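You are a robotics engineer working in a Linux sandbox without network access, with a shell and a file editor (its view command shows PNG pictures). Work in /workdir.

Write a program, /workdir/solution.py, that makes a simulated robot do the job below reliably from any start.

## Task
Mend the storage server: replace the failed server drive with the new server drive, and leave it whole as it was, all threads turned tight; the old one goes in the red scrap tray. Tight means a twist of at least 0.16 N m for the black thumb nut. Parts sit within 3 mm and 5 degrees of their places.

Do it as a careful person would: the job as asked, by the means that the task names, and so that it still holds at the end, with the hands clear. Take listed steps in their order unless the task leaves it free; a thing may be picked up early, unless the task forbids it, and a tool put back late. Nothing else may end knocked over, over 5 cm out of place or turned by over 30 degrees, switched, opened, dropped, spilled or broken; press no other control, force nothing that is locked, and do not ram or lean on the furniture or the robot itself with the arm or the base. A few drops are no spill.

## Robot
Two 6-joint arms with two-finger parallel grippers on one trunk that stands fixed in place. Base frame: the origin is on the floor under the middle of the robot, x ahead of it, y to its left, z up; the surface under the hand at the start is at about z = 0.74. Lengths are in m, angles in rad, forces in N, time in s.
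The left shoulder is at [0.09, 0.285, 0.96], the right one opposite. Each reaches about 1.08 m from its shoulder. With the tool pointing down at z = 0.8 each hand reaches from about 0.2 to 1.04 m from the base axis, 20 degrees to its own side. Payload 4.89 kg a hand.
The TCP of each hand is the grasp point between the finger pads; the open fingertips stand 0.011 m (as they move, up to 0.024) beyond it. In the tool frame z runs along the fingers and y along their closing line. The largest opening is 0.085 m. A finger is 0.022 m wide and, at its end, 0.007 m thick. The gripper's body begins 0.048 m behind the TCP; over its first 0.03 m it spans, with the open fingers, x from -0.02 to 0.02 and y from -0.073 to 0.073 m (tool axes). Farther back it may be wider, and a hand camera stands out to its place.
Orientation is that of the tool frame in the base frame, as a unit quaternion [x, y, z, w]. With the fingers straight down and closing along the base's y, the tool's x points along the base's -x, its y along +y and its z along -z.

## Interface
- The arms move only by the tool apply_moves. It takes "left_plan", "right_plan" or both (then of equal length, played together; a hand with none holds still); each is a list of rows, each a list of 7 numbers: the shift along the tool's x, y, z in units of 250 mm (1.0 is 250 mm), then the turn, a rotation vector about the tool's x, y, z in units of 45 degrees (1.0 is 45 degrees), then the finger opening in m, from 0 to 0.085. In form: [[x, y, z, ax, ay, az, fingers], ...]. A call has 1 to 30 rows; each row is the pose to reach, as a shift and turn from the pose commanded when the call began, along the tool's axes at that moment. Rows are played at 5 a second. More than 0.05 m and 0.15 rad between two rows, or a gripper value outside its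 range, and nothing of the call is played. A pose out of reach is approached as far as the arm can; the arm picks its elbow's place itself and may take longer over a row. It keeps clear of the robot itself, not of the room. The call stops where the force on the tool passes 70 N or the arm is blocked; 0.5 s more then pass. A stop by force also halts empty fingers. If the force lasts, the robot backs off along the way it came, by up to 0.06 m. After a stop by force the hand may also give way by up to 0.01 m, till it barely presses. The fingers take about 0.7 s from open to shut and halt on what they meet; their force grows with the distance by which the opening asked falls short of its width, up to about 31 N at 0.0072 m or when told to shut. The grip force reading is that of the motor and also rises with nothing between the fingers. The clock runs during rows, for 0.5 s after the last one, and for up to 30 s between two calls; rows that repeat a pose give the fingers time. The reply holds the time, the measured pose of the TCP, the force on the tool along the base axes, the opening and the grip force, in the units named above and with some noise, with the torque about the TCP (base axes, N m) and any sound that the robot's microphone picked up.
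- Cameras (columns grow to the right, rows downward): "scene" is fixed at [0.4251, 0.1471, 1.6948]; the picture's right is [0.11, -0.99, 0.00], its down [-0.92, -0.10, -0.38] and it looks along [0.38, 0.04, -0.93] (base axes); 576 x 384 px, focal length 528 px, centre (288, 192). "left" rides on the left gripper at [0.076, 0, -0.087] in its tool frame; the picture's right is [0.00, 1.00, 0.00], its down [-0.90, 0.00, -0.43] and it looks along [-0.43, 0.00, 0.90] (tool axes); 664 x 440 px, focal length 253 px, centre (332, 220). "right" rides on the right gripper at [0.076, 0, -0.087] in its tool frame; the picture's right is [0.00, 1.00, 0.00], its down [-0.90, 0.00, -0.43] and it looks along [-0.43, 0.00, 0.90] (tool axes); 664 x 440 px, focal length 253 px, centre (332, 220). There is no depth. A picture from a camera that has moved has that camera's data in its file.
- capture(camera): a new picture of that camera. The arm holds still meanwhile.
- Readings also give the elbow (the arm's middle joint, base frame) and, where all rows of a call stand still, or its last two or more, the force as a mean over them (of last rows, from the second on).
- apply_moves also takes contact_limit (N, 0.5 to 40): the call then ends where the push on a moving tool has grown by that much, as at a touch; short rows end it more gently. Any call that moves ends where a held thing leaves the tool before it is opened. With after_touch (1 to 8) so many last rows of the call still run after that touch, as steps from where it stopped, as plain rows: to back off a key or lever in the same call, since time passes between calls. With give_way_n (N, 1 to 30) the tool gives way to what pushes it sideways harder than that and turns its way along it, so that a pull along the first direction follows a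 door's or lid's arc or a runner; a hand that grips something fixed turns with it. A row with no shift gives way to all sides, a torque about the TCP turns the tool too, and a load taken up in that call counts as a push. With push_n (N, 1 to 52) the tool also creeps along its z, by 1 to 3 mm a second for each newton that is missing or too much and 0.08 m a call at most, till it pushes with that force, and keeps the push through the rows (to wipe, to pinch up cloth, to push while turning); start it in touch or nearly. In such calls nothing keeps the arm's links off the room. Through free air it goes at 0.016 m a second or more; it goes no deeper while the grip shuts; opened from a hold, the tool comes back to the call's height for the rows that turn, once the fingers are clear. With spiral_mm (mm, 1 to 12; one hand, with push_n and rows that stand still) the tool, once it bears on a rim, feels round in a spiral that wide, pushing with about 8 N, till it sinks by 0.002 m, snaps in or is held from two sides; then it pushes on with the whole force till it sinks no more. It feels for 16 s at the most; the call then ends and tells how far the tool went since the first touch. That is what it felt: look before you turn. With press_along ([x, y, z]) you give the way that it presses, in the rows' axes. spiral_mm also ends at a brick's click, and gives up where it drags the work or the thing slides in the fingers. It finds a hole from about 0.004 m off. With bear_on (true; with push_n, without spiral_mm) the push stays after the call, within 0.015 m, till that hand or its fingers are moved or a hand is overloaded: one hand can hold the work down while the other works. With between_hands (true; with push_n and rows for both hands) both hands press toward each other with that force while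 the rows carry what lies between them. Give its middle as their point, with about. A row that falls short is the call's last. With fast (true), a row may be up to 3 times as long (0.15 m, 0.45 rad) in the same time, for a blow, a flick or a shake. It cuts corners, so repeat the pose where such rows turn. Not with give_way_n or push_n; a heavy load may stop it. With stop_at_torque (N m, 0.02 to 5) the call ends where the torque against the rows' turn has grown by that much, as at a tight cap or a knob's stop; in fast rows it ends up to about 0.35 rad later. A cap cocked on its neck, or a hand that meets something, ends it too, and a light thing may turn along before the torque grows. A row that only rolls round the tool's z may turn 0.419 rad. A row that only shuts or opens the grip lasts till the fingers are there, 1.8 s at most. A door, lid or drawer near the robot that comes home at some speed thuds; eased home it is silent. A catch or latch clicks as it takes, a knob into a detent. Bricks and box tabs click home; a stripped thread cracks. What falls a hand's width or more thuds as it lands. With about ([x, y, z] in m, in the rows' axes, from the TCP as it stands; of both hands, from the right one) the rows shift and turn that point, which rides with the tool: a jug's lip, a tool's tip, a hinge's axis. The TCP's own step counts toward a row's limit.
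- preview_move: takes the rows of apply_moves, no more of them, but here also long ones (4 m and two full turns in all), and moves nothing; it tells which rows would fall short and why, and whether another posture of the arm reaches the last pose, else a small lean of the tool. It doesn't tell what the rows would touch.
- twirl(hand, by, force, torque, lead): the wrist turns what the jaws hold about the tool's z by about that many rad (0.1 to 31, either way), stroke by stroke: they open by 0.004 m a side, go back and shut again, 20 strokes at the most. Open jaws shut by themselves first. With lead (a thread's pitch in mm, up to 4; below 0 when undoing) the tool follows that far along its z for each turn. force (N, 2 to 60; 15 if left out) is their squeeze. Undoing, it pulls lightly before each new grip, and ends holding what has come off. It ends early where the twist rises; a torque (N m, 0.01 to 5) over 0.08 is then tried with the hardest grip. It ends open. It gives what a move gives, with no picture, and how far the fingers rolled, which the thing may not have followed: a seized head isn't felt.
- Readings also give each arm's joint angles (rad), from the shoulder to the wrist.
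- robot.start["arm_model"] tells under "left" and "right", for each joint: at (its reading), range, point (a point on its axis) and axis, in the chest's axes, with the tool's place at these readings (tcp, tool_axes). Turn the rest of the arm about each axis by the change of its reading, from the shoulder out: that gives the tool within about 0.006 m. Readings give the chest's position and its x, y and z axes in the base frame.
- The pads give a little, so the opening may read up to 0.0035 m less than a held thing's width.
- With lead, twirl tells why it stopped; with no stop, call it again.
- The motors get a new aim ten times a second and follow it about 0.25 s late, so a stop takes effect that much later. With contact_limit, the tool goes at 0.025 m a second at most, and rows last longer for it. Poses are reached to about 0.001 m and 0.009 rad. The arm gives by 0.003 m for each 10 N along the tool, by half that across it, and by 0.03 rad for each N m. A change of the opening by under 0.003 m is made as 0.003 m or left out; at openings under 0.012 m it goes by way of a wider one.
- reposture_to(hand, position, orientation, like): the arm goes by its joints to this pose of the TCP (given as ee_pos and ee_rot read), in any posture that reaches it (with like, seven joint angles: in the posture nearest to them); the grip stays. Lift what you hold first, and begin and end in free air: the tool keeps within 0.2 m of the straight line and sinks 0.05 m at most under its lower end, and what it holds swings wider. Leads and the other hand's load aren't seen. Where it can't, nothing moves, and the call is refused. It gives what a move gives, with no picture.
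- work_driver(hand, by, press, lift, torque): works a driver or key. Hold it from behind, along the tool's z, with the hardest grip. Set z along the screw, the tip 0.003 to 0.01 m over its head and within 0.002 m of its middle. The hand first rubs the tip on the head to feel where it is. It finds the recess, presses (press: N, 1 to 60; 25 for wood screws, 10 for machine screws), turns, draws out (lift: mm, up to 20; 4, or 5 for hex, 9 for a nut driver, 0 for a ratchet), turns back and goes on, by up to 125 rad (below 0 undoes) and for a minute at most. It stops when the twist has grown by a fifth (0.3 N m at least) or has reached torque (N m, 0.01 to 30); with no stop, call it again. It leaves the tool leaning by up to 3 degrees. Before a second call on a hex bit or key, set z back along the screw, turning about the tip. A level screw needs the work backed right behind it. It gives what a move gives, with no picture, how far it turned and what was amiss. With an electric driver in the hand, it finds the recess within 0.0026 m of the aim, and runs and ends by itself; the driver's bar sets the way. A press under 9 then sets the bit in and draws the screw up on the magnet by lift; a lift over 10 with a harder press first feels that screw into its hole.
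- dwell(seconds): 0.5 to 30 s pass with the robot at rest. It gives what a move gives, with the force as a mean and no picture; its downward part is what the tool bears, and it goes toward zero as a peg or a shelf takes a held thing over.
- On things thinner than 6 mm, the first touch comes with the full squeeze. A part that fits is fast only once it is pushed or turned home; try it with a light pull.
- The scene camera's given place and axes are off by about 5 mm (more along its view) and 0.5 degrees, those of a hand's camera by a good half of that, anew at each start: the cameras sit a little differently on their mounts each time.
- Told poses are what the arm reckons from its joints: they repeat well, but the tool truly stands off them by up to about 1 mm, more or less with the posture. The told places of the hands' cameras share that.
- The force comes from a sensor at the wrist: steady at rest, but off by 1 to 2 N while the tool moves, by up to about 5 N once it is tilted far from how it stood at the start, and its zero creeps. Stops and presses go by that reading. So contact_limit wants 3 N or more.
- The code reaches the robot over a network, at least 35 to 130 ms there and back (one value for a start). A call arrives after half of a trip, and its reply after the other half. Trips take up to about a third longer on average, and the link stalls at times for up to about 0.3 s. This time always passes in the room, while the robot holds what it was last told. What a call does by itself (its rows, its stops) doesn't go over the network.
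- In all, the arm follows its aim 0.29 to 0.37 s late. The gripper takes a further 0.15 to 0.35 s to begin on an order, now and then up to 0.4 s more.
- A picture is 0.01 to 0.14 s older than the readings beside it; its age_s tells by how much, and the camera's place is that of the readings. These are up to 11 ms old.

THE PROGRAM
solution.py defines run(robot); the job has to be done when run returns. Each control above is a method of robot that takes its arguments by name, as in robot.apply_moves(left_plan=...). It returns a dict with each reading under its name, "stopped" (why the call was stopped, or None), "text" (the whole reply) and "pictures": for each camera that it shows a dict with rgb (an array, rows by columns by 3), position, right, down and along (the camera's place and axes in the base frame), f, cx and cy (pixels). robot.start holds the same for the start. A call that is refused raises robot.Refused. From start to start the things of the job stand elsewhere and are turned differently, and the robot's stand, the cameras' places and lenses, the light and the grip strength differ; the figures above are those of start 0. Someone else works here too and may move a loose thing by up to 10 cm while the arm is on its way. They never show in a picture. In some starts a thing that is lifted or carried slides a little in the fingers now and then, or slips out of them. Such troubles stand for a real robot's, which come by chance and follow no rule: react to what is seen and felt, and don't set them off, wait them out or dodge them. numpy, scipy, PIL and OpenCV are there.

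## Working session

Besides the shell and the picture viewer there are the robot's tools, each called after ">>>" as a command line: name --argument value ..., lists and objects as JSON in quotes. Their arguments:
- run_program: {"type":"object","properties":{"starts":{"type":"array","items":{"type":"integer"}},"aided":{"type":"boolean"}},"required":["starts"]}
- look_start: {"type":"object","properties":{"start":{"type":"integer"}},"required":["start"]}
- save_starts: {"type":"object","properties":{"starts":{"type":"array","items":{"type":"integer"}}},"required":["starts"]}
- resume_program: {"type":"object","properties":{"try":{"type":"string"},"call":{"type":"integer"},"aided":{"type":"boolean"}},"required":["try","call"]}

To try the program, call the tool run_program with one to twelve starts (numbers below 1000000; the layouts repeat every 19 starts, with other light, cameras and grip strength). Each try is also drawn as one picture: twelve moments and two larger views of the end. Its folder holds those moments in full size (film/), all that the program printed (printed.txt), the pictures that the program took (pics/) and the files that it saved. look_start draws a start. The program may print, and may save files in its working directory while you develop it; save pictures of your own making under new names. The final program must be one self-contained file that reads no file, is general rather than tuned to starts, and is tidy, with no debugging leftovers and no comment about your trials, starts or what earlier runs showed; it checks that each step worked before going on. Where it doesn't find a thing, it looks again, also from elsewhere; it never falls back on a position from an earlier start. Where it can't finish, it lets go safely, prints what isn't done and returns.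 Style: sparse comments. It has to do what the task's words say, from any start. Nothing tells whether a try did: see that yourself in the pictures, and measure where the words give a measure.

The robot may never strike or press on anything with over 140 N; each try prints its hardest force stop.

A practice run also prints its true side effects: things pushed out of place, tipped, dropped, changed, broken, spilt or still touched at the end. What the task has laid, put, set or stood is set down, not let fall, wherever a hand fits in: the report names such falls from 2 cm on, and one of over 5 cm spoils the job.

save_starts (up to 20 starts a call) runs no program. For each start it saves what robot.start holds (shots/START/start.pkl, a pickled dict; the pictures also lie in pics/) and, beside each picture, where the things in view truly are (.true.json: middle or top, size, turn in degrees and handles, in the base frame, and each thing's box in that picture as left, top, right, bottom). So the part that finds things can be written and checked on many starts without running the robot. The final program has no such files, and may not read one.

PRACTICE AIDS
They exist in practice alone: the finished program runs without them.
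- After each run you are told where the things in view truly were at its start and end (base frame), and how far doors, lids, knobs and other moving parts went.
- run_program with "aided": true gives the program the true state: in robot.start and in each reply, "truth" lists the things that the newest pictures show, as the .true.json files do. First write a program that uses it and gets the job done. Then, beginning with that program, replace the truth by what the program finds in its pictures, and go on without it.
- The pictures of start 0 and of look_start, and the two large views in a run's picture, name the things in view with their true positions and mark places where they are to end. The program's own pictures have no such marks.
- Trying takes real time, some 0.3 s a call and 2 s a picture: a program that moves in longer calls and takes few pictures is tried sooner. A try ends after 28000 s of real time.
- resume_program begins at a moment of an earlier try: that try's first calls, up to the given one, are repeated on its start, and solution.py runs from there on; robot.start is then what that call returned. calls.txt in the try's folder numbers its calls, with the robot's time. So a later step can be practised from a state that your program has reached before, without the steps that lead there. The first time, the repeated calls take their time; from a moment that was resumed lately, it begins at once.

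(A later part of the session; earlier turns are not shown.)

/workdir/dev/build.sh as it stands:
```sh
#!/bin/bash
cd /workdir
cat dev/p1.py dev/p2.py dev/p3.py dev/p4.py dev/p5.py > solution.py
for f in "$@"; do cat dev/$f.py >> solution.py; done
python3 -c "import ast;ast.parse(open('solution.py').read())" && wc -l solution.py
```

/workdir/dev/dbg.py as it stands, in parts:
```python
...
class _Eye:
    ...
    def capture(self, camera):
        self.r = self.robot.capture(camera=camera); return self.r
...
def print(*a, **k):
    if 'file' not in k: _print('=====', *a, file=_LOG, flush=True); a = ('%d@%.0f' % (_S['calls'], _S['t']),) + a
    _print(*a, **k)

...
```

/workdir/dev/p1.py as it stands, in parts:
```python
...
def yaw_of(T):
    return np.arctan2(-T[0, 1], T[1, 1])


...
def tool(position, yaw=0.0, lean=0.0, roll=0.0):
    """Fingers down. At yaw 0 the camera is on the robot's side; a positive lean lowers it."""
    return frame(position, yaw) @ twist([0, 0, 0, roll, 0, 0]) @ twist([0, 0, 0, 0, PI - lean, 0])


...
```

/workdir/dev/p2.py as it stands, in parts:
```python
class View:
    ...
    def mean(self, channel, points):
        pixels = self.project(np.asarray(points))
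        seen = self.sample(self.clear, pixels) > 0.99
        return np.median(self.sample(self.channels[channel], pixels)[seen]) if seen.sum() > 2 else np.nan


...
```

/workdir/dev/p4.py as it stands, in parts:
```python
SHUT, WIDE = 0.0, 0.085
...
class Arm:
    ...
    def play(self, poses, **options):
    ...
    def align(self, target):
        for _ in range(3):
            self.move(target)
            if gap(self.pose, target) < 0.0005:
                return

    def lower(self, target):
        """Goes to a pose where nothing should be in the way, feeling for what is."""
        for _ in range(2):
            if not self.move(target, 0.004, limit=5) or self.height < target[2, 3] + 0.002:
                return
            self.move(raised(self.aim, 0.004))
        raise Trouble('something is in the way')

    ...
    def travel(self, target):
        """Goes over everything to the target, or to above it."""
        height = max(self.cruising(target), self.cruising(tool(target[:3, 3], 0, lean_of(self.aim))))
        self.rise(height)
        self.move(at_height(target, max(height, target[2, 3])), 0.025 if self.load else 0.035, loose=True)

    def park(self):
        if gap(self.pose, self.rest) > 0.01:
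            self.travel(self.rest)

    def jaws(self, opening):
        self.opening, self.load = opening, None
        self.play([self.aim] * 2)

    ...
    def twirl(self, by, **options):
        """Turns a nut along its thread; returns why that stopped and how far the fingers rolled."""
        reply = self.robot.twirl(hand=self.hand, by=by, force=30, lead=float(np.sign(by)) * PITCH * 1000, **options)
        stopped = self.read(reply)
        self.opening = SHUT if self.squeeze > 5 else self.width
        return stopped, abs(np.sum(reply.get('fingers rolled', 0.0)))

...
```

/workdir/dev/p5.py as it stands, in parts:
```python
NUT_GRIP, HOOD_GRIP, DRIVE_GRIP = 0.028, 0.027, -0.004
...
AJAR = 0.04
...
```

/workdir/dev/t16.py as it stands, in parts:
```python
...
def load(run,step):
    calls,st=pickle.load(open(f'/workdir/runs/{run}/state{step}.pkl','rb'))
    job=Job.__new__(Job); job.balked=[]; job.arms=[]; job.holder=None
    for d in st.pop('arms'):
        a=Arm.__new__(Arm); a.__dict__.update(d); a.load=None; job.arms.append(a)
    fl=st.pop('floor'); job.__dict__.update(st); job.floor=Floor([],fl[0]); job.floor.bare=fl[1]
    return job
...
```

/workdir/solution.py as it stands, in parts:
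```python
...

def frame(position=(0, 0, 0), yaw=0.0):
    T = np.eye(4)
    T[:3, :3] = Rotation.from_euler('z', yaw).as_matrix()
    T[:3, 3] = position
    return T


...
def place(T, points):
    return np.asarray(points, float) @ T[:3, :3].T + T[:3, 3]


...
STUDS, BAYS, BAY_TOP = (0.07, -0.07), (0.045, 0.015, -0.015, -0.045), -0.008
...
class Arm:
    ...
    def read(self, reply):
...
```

View /workdir/tmp/ends.png

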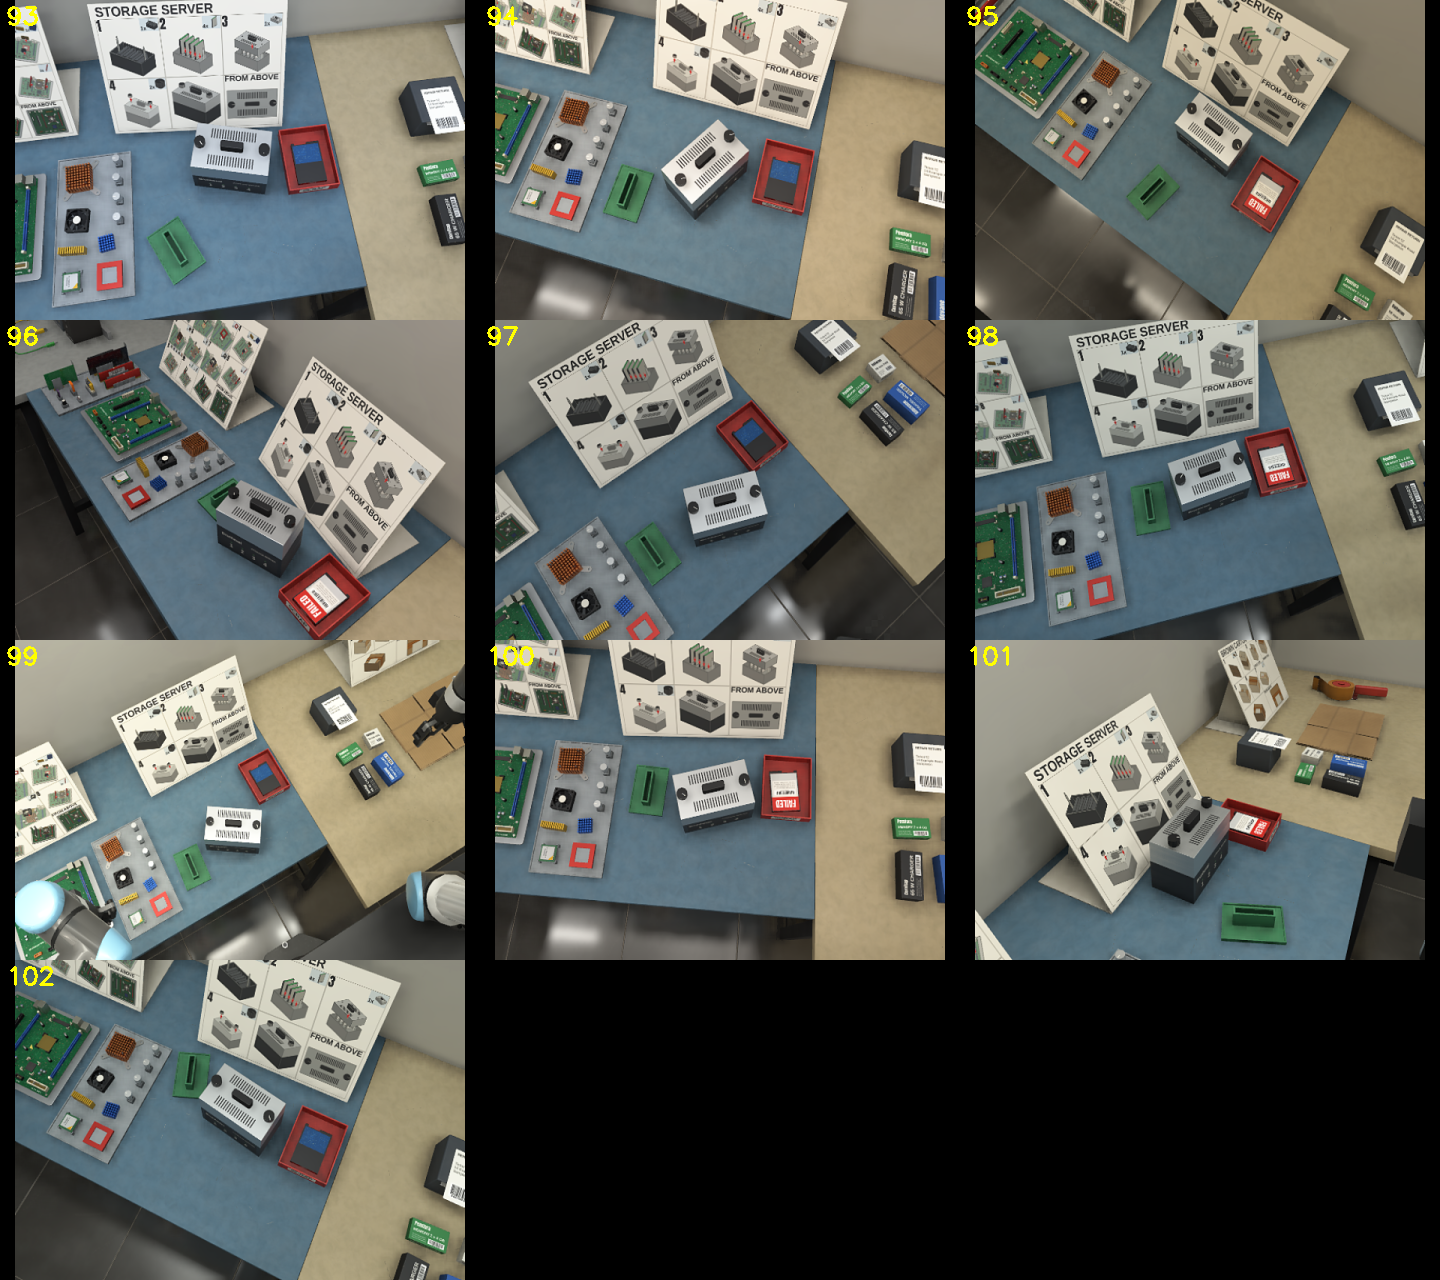

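>>> resume_program --try "038_start98" --call 390 --aided false

```text
start 98: the program ran to its end; ended at 1642 s after 82 calls; force stops 0; side effects: none; picture: runs/039_start98/film.png
truly, at the start (base frame, m): storage server middle [0.662, 0.008, 0.804], turned -82.0 degrees; server hood middle [0.662, 0.008, 0.844], turned -82.0 degrees; server drive middle [0.655, 0.161, 0.794], turned -93.0 degrees; black thumb nut middle [0.652, 0.077, 0.867], turned -82.0 degrees; black thumb nut middle [0.672, -0.061, 0.867], turned -82.0 degrees; red scrap tray top [0.69, -0.173, 0.744], turned -90.0 degrees; tall thumb nut middle [0.653, 0.283, 0.763], turned 90.0 degrees; tall thumb nut middle [0.608, 0.283, 0.763], turned 90.0 degrees; tall thumb nut middle [0.698, 0.283, 0.763], turned 90.0 degrees; tall thumb nut middle [0.743, 0.283, 0.763], turned 90.0 degrees; copper heat sink middle [0.716, 0.375, 0.76], turned -87.0 degrees; cooler fan middle [0.62, 0.379, 0.751], turned -95.0 degrees; blue heat sink middle [0.562, 0.313, 0.752], turned -82.0 degrees; cooler tray middle [0.61, 0.343, 0.748], turned -90.0 degrees; gold heat sink middle [0.554, 0.387, 0.756], turned -94.0 degrees; socket frame middle [0.494, 0.307, 0.751], turned -90.0 degrees
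truly, at the end (base frame, m): storage server middle [0.664, 0.009, 0.804], turned -83.0 degrees; server hood middle [0.664, 0.01, 0.844], turned -84.0 degrees; server drive middle [0.666, -0.006, 0.8], turned -83.0 degrees; black thumb nut middle [0.656, 0.079, 0.867], turned -25.0 degrees; black thumb nut middle [0.672, -0.06, 0.867], turned -145.0 degrees; failed server drive middle [0.685, -0.174, 0.749], turned 174.0 degrees; red scrap tray top [0.692, -0.173, 0.744], turned -90.0 degrees; charger box middle [0.508, -0.464, 0.757], turned -2.0 degrees; processor middle [0.492, 0.389, 0.755], turned 0.0 degrees; mouse box middle [0.508, -0.559, 0.758], turned 3.0 degrees; gold heat sink middle [0.554, 0.387, 0.756], turned -94.0 degrees; socket frame middle [0.494, 0.307, 0.751], turned -90.0 degrees; memory box middle [0.618, -0.479, 0.75], turned -87.0 degrees; blue heat sink middle [0.562, 0.313, 0.752], turned -82.0 degrees; cooler fan middle [0.62, 0.379, 0.751], turned -95.0 degrees; fan box middle [0.623, -0.584, 0.753], turned -95.0 degrees
left width 0.0236 undoing (degrees, N m): [(1.1, -0.09), (2.6, -0.13), (3.8, -0.13), (5.6, -0.09), (6.9, -0.14), (8.4, -0.08), (10.2, -0.08), (11.5, -0.1), (12.9, -0.11), (14.3, -0.12), (15.7, -0.15), (17.2, -0.08), (18.7, -0.12), (20.2, -0.14), (21.6, -0.08), (23.0, -0.11)]
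right width 0.0236 undoing (degrees, N m): [(1.3, 0.06), (2.9, 0.06), (4.5, 0.04), (5.6, 0.02), (7.0, -0.07), (8.5, 0.0), (9.9, 0.0), (11.3, -0.03), (12.6, -0.11), (14.3, -0.14), (15.7, -0.17), (17.3, -0.12), (18.6, -0.03), (20.0, -0.04), (21.4, -0.16), (23.1, -0.06)]
```

```bash
cd /workdir; echo; grep -h "twirl<nut_on\|twirl<<genexpr" runs/037_start65/log.txt runs/037_start64/log.txt | cut -c1-330 | head -18
cat > dev/probe.py <<'EOF'


def run(robot):
    def twist_of(hand):
        return np.mean([robot.dwell(seconds=0.5)[hand + '_wrist_torque'][2] for _ in range(4)])
    for hand, (x, y) in (('left', (0.656, 0.079)), ('right', (0.672, -0.060))):
        arm = Arm(robot, hand)
        arm.opening = AJAR
        pose = tool((x, y, 0.858 + NUT_GRIP))
        arm.travel(pose)
        arm.lower(pose)
        arm.align(pose)
        zero = twist_of(hand)
        arm.jaws(SHUT)
        start, log = arm.aim, [(0, round(float(twist_of(hand) - zero), 3))]
        for k in range(1, 13):
            arm.play([tool(start[:3, 3], yaw_of(start) - 0.03 * k)] * 2)
            log.append((round(float(np.degrees(yaw_of(arm.pose) - yaw_of(start))), 1),
                        round(float(twist_of(hand) - zero), 3)))
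            if abs(log[-1][1]) > 0.24:
                break
        print(hand, 'tightening (degrees, N m):', log)
        arm.jaws(AJAR)
        arm.park()
EOF
dev/build.sh probe
```

```text
 170  803 l twirl<nut_on<logged (822.8 30.3 889.4 | -169.7) ln 1 F [ 0.4 -1.2  0.6] w 35.2 g 0 fingers rolled: 18.675
 171  869 l twirl<nut_on<logged (823.3 30.2 886.4 | -169.6) ln 1 F [ 0.  -1.4  0.4] w 35.2 g 0 fingers rolled: 15.708
 172  904 l twirl<nut_on<logged (823.7 30.0 886.6 | -10.1) ln -1 F [-0.3 -0.6  0.4] w 35.2 g 0 fingers rolled: 3.159 stopped: the twist at the wrist rose to the torque asked for
 173  917 l twirl<<genexpr><nut_on (823.6 29.8 886.6 | -24.8) ln -1 F [ 0.3 -1.3  1. ] w 35.5 g 0 fingers rolled: 0.122 stopped: the twist at the wrist rose to the torque asked for
 244 1160 r twirl<nut_on<logged (833.9 -109.3 888.8 | -139.5) ln -0 F [0.  0.7 0. ] w 35.2 g 0 fingers rolled: 18.151
 245 1225 r twirl<nut_on<logged (834.2 -109.4 888.0 | -139.1) ln 1 F [-0.5  0.9  0.4] w 35.2 g 0 fingers rolled: 15.708
 246 1262 r twirl<nut_on<logged (834.4 -109.1 888.2 | 46.6) ln -0 F [-0.8  0.8  0.2] w 35.5 g 0 fingers rolled: 3.944 stopped: the twist at the wrist rose to the torque asked for
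 247 1274 r twirl<<genexpr><nut_on (834.5 -109.0 888.3 | 38.9) ln -0 F [-0.6  0.7  0.4] w 35.5 g 0 fingers rolled: 0.0 stopped: the twist at the wrist rose to the torque asked for
 201  909 l twirl<nut_on<logged (842.4 177.4 889.1 | -160.3) ln -0 F [-0.4  0.5  0. ] w 35.2 g 0 fingers rolled: 18.5
 202  971 l twirl<nut_on<logged (842.1 177.6 886.6 | -160.5) ln 0 F [0.3 0.7 0.4] w 35.2 g 0 fingers rolled: 15.708
 203 1006 l twirl<nut_on<logged (842.1 177.6 886.2 | -9.6) ln 0 F [-0.6  0.2  0.2] w 35.2 g 0 fingers rolled: 3.543 stopped: the twist at the wrist rose to the torque asked for
 204 1019 l twirl<<genexpr><nut_on (842.2 177.5 886.3 | -16.1) ln 0 F [ 0.  -0.5 -0.2] w 35.2 g 0 fingers rolled: 0.0 stopped: the twist at the wrist rose to the torque asked for
 276 1261 l twirl<nut_on<logged (817.4 39.8 889.1 | -169.8) ln -0 F [-1.  -0.6  0.3] w 36.0 g 0 fingers rolled: 18.675
 277 1324 l twirl<nut_on<logged (817.4 39.6 888.1 | -169.4) ln -0 F [-0.7  0.   0. ] w 36.0 g 0 fingers rolled: 15.708
 278 1358 l twirl<nut_on<logged (817.3 39.5 888.2 | -12.2) ln 0 F [-1.3 -0.5  0.4] w 36.0 g 0 fingers rolled: 3.176 stopped: the twist at the wrist rose to the torque asked for
 279 1372 l twirl<<genexpr><nut_on (817.2 39.5 888.2 | -26.4) ln 0 F [-0.6 -0.5  0.6] w 36.4 g 0 fingers rolled: 0.192 stopped: the twist at the wrist rose to the torque asked for
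1839 solution.py
```

>>> resume_program --try "038_start98" --call 390 --aided false

```text
start 98: the program ran to its end; ended at 1716 s after 150 calls; force stops 0; side effects: none; picture: runs/040_start98/film.png
truly, at the start (base frame, m): storage server middle [0.662, 0.008, 0.804], turned -82.0 degrees; server hood middle [0.662, 0.008, 0.844], turned -82.0 degrees; server drive middle [0.655, 0.161, 0.794], turned -93.0 degrees; black thumb nut middle [0.652, 0.077, 0.867], turned -82.0 degrees; black thumb nut middle [0.672, -0.061, 0.867], turned -82.0 degrees; red scrap tray top [0.69, -0.173, 0.744], turned -90.0 degrees; tall thumb nut middle [0.653, 0.283, 0.763], turned 90.0 degrees; tall thumb nut middle [0.608, 0.283, 0.763], turned 90.0 degrees; tall thumb nut middle [0.698, 0.283, 0.763], turned 90.0 degrees; tall thumb nut middle [0.743, 0.283, 0.763], turned 90.0 degrees; copper heat sink middle [0.716, 0.375, 0.76], turned -87.0 degrees; cooler fan middle [0.62, 0.379, 0.751], turned -95.0 degrees; blue heat sink middle [0.562, 0.313, 0.752], turned -82.0 degrees; cooler tray middle [0.61, 0.343, 0.748], turned -90.0 degrees; gold heat sink middle [0.554, 0.387, 0.756], turned -94.0 degrees; socket frame middle [0.494, 0.307, 0.751], turned -90.0 degrees
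truly, at the end (base frame, m): storage server middle [0.664, 0.009, 0.804], turned -84.0 degrees; server hood middle [0.664, 0.01, 0.844], turned -84.0 degrees; black thumb nut middle [0.656, 0.079, 0.867], turned -49.0 degrees; black thumb nut middle [0.672, -0.06, 0.867], turned -158.0 degrees; failed server drive middle [0.685, -0.174, 0.749], turned 174.0 degrees; red scrap tray top [0.692, -0.173, 0.744], turned -90.0 degrees; charger box middle [0.508, -0.464, 0.757], turned -2.0 degrees; processor middle [0.492, 0.389, 0.755], turned 0.0 degrees; mouse box middle [0.508, -0.559, 0.758], turned 3.0 degrees; gold heat sink middle [0.554, 0.387, 0.756], turned -94.0 degrees; socket frame middle [0.494, 0.307, 0.751], turned -90.0 degrees; memory box middle [0.618, -0.479, 0.75], turned -87.0 degrees; blue heat sink middle [0.562, 0.313, 0.752], turned -82.0 degrees; cooler fan middle [0.62, 0.379, 0.751], turned -95.0 degrees; fan box middle [0.623, -0.584, 0.753], turned -95.0 degrees; cooler tray middle [0.61, 0.343, 0.748], turned -90.0 degrees
left tightening (degrees, N m): [(0, 0.028), (-1.3, 0.075), (-2.9, 0.125), (-4.8, 0.117), (-6.6, 0.108), (-8.4, 0.095), (-10.3, 0.058), (-12.1, 0.103), (-13.6, 0.117), (-15.6, 0.032), (-17.3, 0.07), (-18.9, 0.035), (-20.4, 0.055)]
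right tightening (degrees, N m): [(0, 0.045), (-1.3, 0.09), (-3.4, 0.072), (-4.8, 0.077), (-7.1, 0.058), (-8.4, 0.055), (-10.4, 0.038), (-12.0, 0.007), (-13.7, 0.01), (-15.5, -0.008), (-17.3, -0.05), (-18.9, -0.07), (-20.7, -0.035)]
```

```bash
cd /workdir; cat > dev/probe.py <<'EOF'


def run(robot):
    def angle(hand, at):
        truth = robot.capture(camera=hand)['truth']
        nut = min((t for t in truth if 'black' in t['name']), key=lambda t: np.linalg.norm(np.subtract(t['centre'][:2], at)))
        case = [t['yaw'] for t in truth if t['name'] in ('storage server', 'server hood')]
        return nut, (round(float(nut['yaw']), 1), [round(float(c), 1) for c in case], round(float(nut['centre'][2]), 5))
    mended = robot.start['time'] > 100
    spots = ((0.656, 0.079), (0.672, -0.060)) if mended else ((0.652, 0.077), (0.672, -0.061))
    for hand, at in zip(('left', 'right'), spots):
        arm = Arm(robot, hand)
        arm.opening = AJAR
        pose = tool((*at, 0.858 + NUT_GRIP))
        arm.travel(pose)
        arm.lower(pose)
        arm.align(pose)
        nut, now = angle(hand, at)
        print(hand, 'before', now, sorted(nut))
        for torque in (0.1, 0.16, 0.2, 0.25, 0.3, 0.4):
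            stopped, rolled = arm.twirl(1, torque=torque)
            print('  ', torque, 'rolled %.2f' % rolled, stopped[-28:], angle(hand, at)[1])
        arm.jaws(AJAR)
        arm.park()
EOF
dev/build.sh probe
```

```text
1839 solution.py
```

>>> resume_program --try "038_start98" --call 390 --aided true

```text
start 98: the program ran to its end; ended at 1706 s after 38 calls; force stops 0; side effects: none; picture: runs/041_start98/film.png
truly, at the start (base frame, m): storage server middle [0.662, 0.008, 0.804], turned -82.0 degrees; server hood middle [0.662, 0.008, 0.844], turned -82.0 degrees; server drive middle [0.655, 0.161, 0.794], turned -93.0 degrees; black thumb nut middle [0.652, 0.077, 0.867], turned -82.0 degrees; black thumb nut middle [0.672, -0.061, 0.867], turned -82.0 degrees; red scrap tray top [0.69, -0.173, 0.744], turned -90.0 degrees; tall thumb nut middle [0.653, 0.283, 0.763], turned 90.0 degrees; tall thumb nut middle [0.608, 0.283, 0.763], turned 90.0 degrees; tall thumb nut middle [0.698, 0.283, 0.763], turned 90.0 degrees; tall thumb nut middle [0.743, 0.283, 0.763], turned 90.0 degrees; copper heat sink middle [0.716, 0.375, 0.76], turned -87.0 degrees; cooler fan middle [0.62, 0.379, 0.751], turned -95.0 degrees; blue heat sink middle [0.562, 0.313, 0.752], turned -82.0 degrees; cooler tray middle [0.61, 0.343, 0.748], turned -90.0 degrees; gold heat sink middle [0.554, 0.387, 0.756], turned -94.0 degrees; socket frame middle [0.494, 0.307, 0.751], turned -90.0 degrees
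truly, at the end (base frame, m): storage server middle [0.664, 0.009, 0.804], turned -84.0 degrees; server hood middle [0.664, 0.01, 0.844], turned -84.0 degrees; black thumb nut middle [0.656, 0.079, 0.867], turned -48.0 degrees; black thumb nut middle [0.672, -0.06, 0.867], turned -161.0 degrees; failed server drive middle [0.685, -0.174, 0.749], turned 174.0 degrees; red scrap tray top [0.692, -0.173, 0.744], turned -90.0 degrees; charger box middle [0.508, -0.464, 0.757], turned -2.0 degrees; processor middle [0.492, 0.389, 0.755], turned 0.0 degrees; mouse box middle [0.508, -0.559, 0.758], turned 3.0 degrees; gold heat sink middle [0.554, 0.387, 0.756], turned -94.0 degrees; socket frame middle [0.494, 0.307, 0.751], turned -90.0 degrees; memory box middle [0.618, -0.479, 0.75], turned -87.0 degrees; blue heat sink middle [0.562, 0.313, 0.752], turned -82.0 degrees; cooler fan middle [0.62, 0.379, 0.751], turned -95.0 degrees; fan box middle [0.623, -0.584, 0.753], turned -95.0 degrees; cooler tray middle [0.61, 0.343, 0.748], turned -90.0 degrees
left before (-44.0, [-83.0, -84.0], 0.867) ['centre', 'foot_top_z', 'name', 'size', 'tilt', 'yaw']
   0.1 rolled 0.00 rose to the torque asked for (-45.0, [-83.0, -84.0], 0.867)
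   0.16 rolled 0.02 rose to the torque asked for (-46.0, [-83.0, -84.0], 0.867)
   0.2 rolled 0.02 rose to the torque asked for (-46.0, [-83.0, -84.0], 0.867)
   0.25 rolled 0.00 rose to the torque asked for (-47.0, [-83.0, -84.0], 0.867)
   0.3 rolled 0.00 rose to the torque asked for (-47.0, [-83.0, -84.0], 0.867)
   0.4 rolled 0.99  (-48.0, [-83.0, -84.0], 0.867)
right before (-157.0, [-83.0, -84.0], 0.867) ['centre', 'foot_top_z', 'name', 'size', 'tilt', 'yaw']
   0.1 rolled 0.00 rose to the torque asked for (-156.0, [-83.0, -84.0], 0.867)
   0.16 rolled 0.00 rose to the torque asked for (-156.0, [-83.0, -84.0], 0.867)
   0.2 rolled 0.00 rose to the torque asked for (-156.0, [-83.0, -84.0], 0.867)
   0.25 rolled 0.33 rose to the torque asked for (-159.0, [-84.0, -84.0], 0.867)
   0.3 rolled 0.02 rose to the torque asked for (-160.0, [-84.0, -84.0], 0.867)
   0.4 rolled 0.99  (-161.0, [-84.0, -84.0], 0.867)
```

>>> resume_program --try "038_start98" --call 1 --aided true

```text
start 98: the program ran to its end; ended at 191 s after 40 calls; force stops 0; side effects: none; picture: runs/042_start98/film.png
truly, at the start (base frame, m): storage server middle [0.662, 0.008, 0.804], turned -82.0 degrees; server hood middle [0.662, 0.008, 0.844], turned -82.0 degrees; server drive middle [0.655, 0.161, 0.794], turned -93.0 degrees; black thumb nut middle [0.652, 0.077, 0.867], turned -82.0 degrees; black thumb nut middle [0.672, -0.061, 0.867], turned -82.0 degrees; red scrap tray top [0.69, -0.173, 0.744], turned -90.0 degrees; tall thumb nut middle [0.653, 0.283, 0.763], turned 90.0 degrees; tall thumb nut middle [0.608, 0.283, 0.763], turned 90.0 degrees; tall thumb nut middle [0.698, 0.283, 0.763], turned 90.0 degrees; tall thumb nut middle [0.743, 0.283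, 0.763], turned 90.0 degrees; copper heat sink middle [0.716, 0.375, 0.76], turned -87.0 degrees; cooler fan middle [0.62, 0.379, 0.751], turned -95.0 degrees; blue heat sink middle [0.562, 0.313, 0.752], turned -82.0 degrees; cooler tray middle [0.61, 0.343, 0.748], turned -90.0 degrees; gold heat sink middle [0.554, 0.387, 0.756], turned -94.0 degrees; socket frame middle [0.494, 0.307, 0.751], turned -90.0 degrees
truly, at the end (base frame, m): storage server middle [0.662, 0.008, 0.804], turned -82.0 degrees; server hood middle [0.662, 0.008, 0.844], turned -82.0 degrees; server drive middle [0.655, 0.161, 0.794], turned -93.0 degrees; black thumb nut middle [0.652, 0.077, 0.867], turned -107.0 degrees; black thumb nut middle [0.672, -0.061, 0.867], turned -108.0 degrees; red scrap tray top [0.69, -0.173, 0.744], turned -90.0 degrees; charger box middle [0.508, -0.464, 0.757], turned -2.0 degrees; processor middle [0.492, 0.389, 0.755], turned 0.0 degrees; mouse box middle [0.508, -0.559, 0.758], turned 3.0 degrees; gold heat sink middle [0.554, 0.387, 0.756], turned -94.0 degrees; socket frame middle [0.494, 0.307, 0.751], turned -90.0 degrees; memory box middle [0.618, -0.479, 0.75], turned -87.0 degrees; blue heat sink middle [0.562, 0.313, 0.752], turned -82.0 degrees; cooler fan middle [0.62, 0.379, 0.751], turned -95.0 degrees; fan box middle [0.623, -0.584, 0.753], turned -95.0 degrees; cooler tray middle [0.61, 0.343, 0.748], turned -90.0 degrees
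left before (-82.0, [-82.0, -82.0], 0.867) ['centre', 'foot_top_z', 'name', 'size', 'tilt', 'yaw']
   0.1 rolled 0.02 rose to the torque asked for (-82.0, [-82.0, -82.0], 0.867)
   0.16 rolled 0.02 rose to the torque asked for (-84.0, [-82.0, -82.0], 0.867)
   0.2 rolled 0.02 rose to the torque asked for (-87.0, [-82.0, -82.0], 0.867)
   0.25 rolled 0.02 rose to the torque asked for (-92.0, [-82.0, -82.0], 0.867)
   0.3 rolled 0.02 rose to the torque asked for (-102.0, [-82.0, -82.0], 0.867)
   0.4 rolled 0.98  (-107.0, [-82.0, -82.0], 0.867)
right before (-82.0, [-82.0, -82.0], 0.867) ['centre', 'foot_top_z', 'name', 'size', 'tilt', 'yaw']
   0.1 rolled 0.02 rose to the torque asked for (-78.0, [-82.0, -82.0], 0.867)
   0.16 rolled 0.02 rose to the torque asked for (-84.0, [-82.0, -82.0], 0.867)
   0.2 rolled 0.02 rose to the torque asked for (-88.0, [-82.0, -82.0], 0.867)
   0.25 rolled 0.02 rose to the torque asked for (-93.0, [-82.0, -82.0], 0.867)
   0.3 rolled 0.02 rose to the torque asked for (-104.0, [-82.0, -82.0], 0.867)
   0.4 rolled 0.98  (-108.0, [-82.0, -82.0], 0.867)
```

```bash
cd /workdir; dev/build.sh; cmp solution.py runs/038_start93/solution.py && cmp solution.py dev/old/solution_038.py && echo "identical to the program of the ten tries"
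ls runs/038_start93/pics | head -4; head -c 600 runs/038_start93/pics/$(ls runs/038_start93/pics | grep json | sed -n 8p); echo
cat > /tmp/bays.py <<'EOF'
exec(open('/workdir/solution.py').read())
import glob,json
S={93:(.745,.012,-105),94:(.69,.053,-32),95:(.828,.116,-95),96:(.816,.063,-70),97:(.678,.11,-113),98:(.662,.008,-82),99:(.569,.062,-123),100:(.789,.004,-73),101:(.846,.117,-91),102:(.83,.108,-100)}
tiles=[]
for s,(x,y,a) in S.items():
    T=frame((x,y,0.858),np.radians(a+90)); best=(0,None,None)
    for p in sorted(glob.glob(f'/workdir/runs/038_start{s}/pics/*.png')):
        if 'scene' in p: continue
        j=json.load(open(p[:-3]+'json')); im=cv2.imread(p)
        g=lambda *ks:next(j[k] for k in ks if k in j)
        C=np.array([j['right'],j['down'],j['along']]); 
        def proj(P):
            l=(P-j['position'])@C.T; return l[:,:2]/l[:,2:]*j['f']+(j['cx'],j['cy'])
        green=im[...,1].astype(float)-(im[...,0].astype(float)+im[...,2])/2
        green=cv2.dilate(np.float32(green),np.ones((7,7)))
        sc=[]
        for b in BAYS:
            u=np.int32(proj(place(T,[(k,b,BAY_TOP) for k in np.linspace(-.025,.025,11)])))
            ok=(u>=0).all(1)&(u[:,0]<664)&(u[:,1]<440)
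            sc.append((green[u[ok,1],u[ok,0]]>25).sum())
        if min(sc)>=max(best[0],1): best=(min(sc),p,proj(place(T,[(0,0,BAY_TOP)]))[0])
    im=cv2.copyMakeBorder(cv2.imread(best[1]),200,200,200,200,0); cx,cy=np.int32(best[2])+200
    t=im[cy-110:cy+110,cx-150:cx+150].copy(); cv2.putText(t,str(s),(4,20),0,0.7,(0,255,255),2); tiles.append(t); print(s,best[1][-14:],best[0])
cv2.imwrite('/workdir/tmp/bays.png',np.vstack([np.hstack(tiles[:5]),np.hstack(tiles[5:])]))
EOF
python3 /tmp/bays.py
```

```text
1815 solution.py
identical to the program of the ten tries
000_left.json
000_left.png
000_right.json
000_right.png
{"position": [0.6898, 0.0069, 1.0207], "right": [-0.0021, 1.0, -0.0005], "down": [0.903, 0.0022, 0.4297], "along": [0.4297, 0.0005, -0.903], "f": 253.3, "cx": 332.0, "cy": 220.0, "age_s": 0.033}
93 s/210_left.png 11
94 s/198_left.png 11
95 s/197_left.png 11
96 s/197_left.png 11
97 s/195_left.png 11
98 s/201_left.png 11
99 s/196_left.png 11
100 s/214_left.png 11
101 s/198_left.png 11
102 s/203_left.png 11
```

View /workdir/tmp/bays.png

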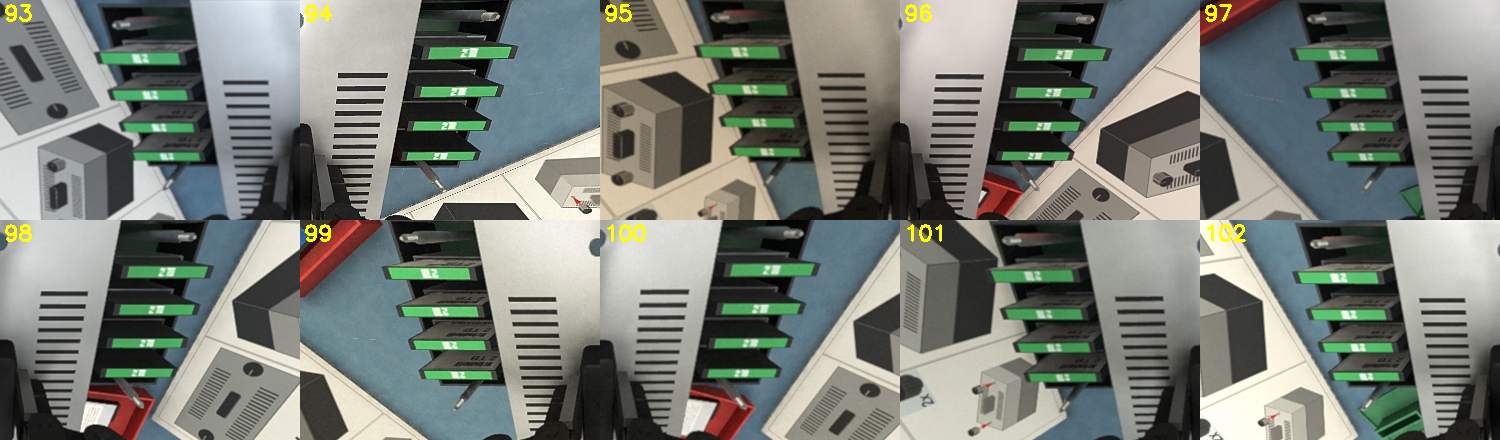

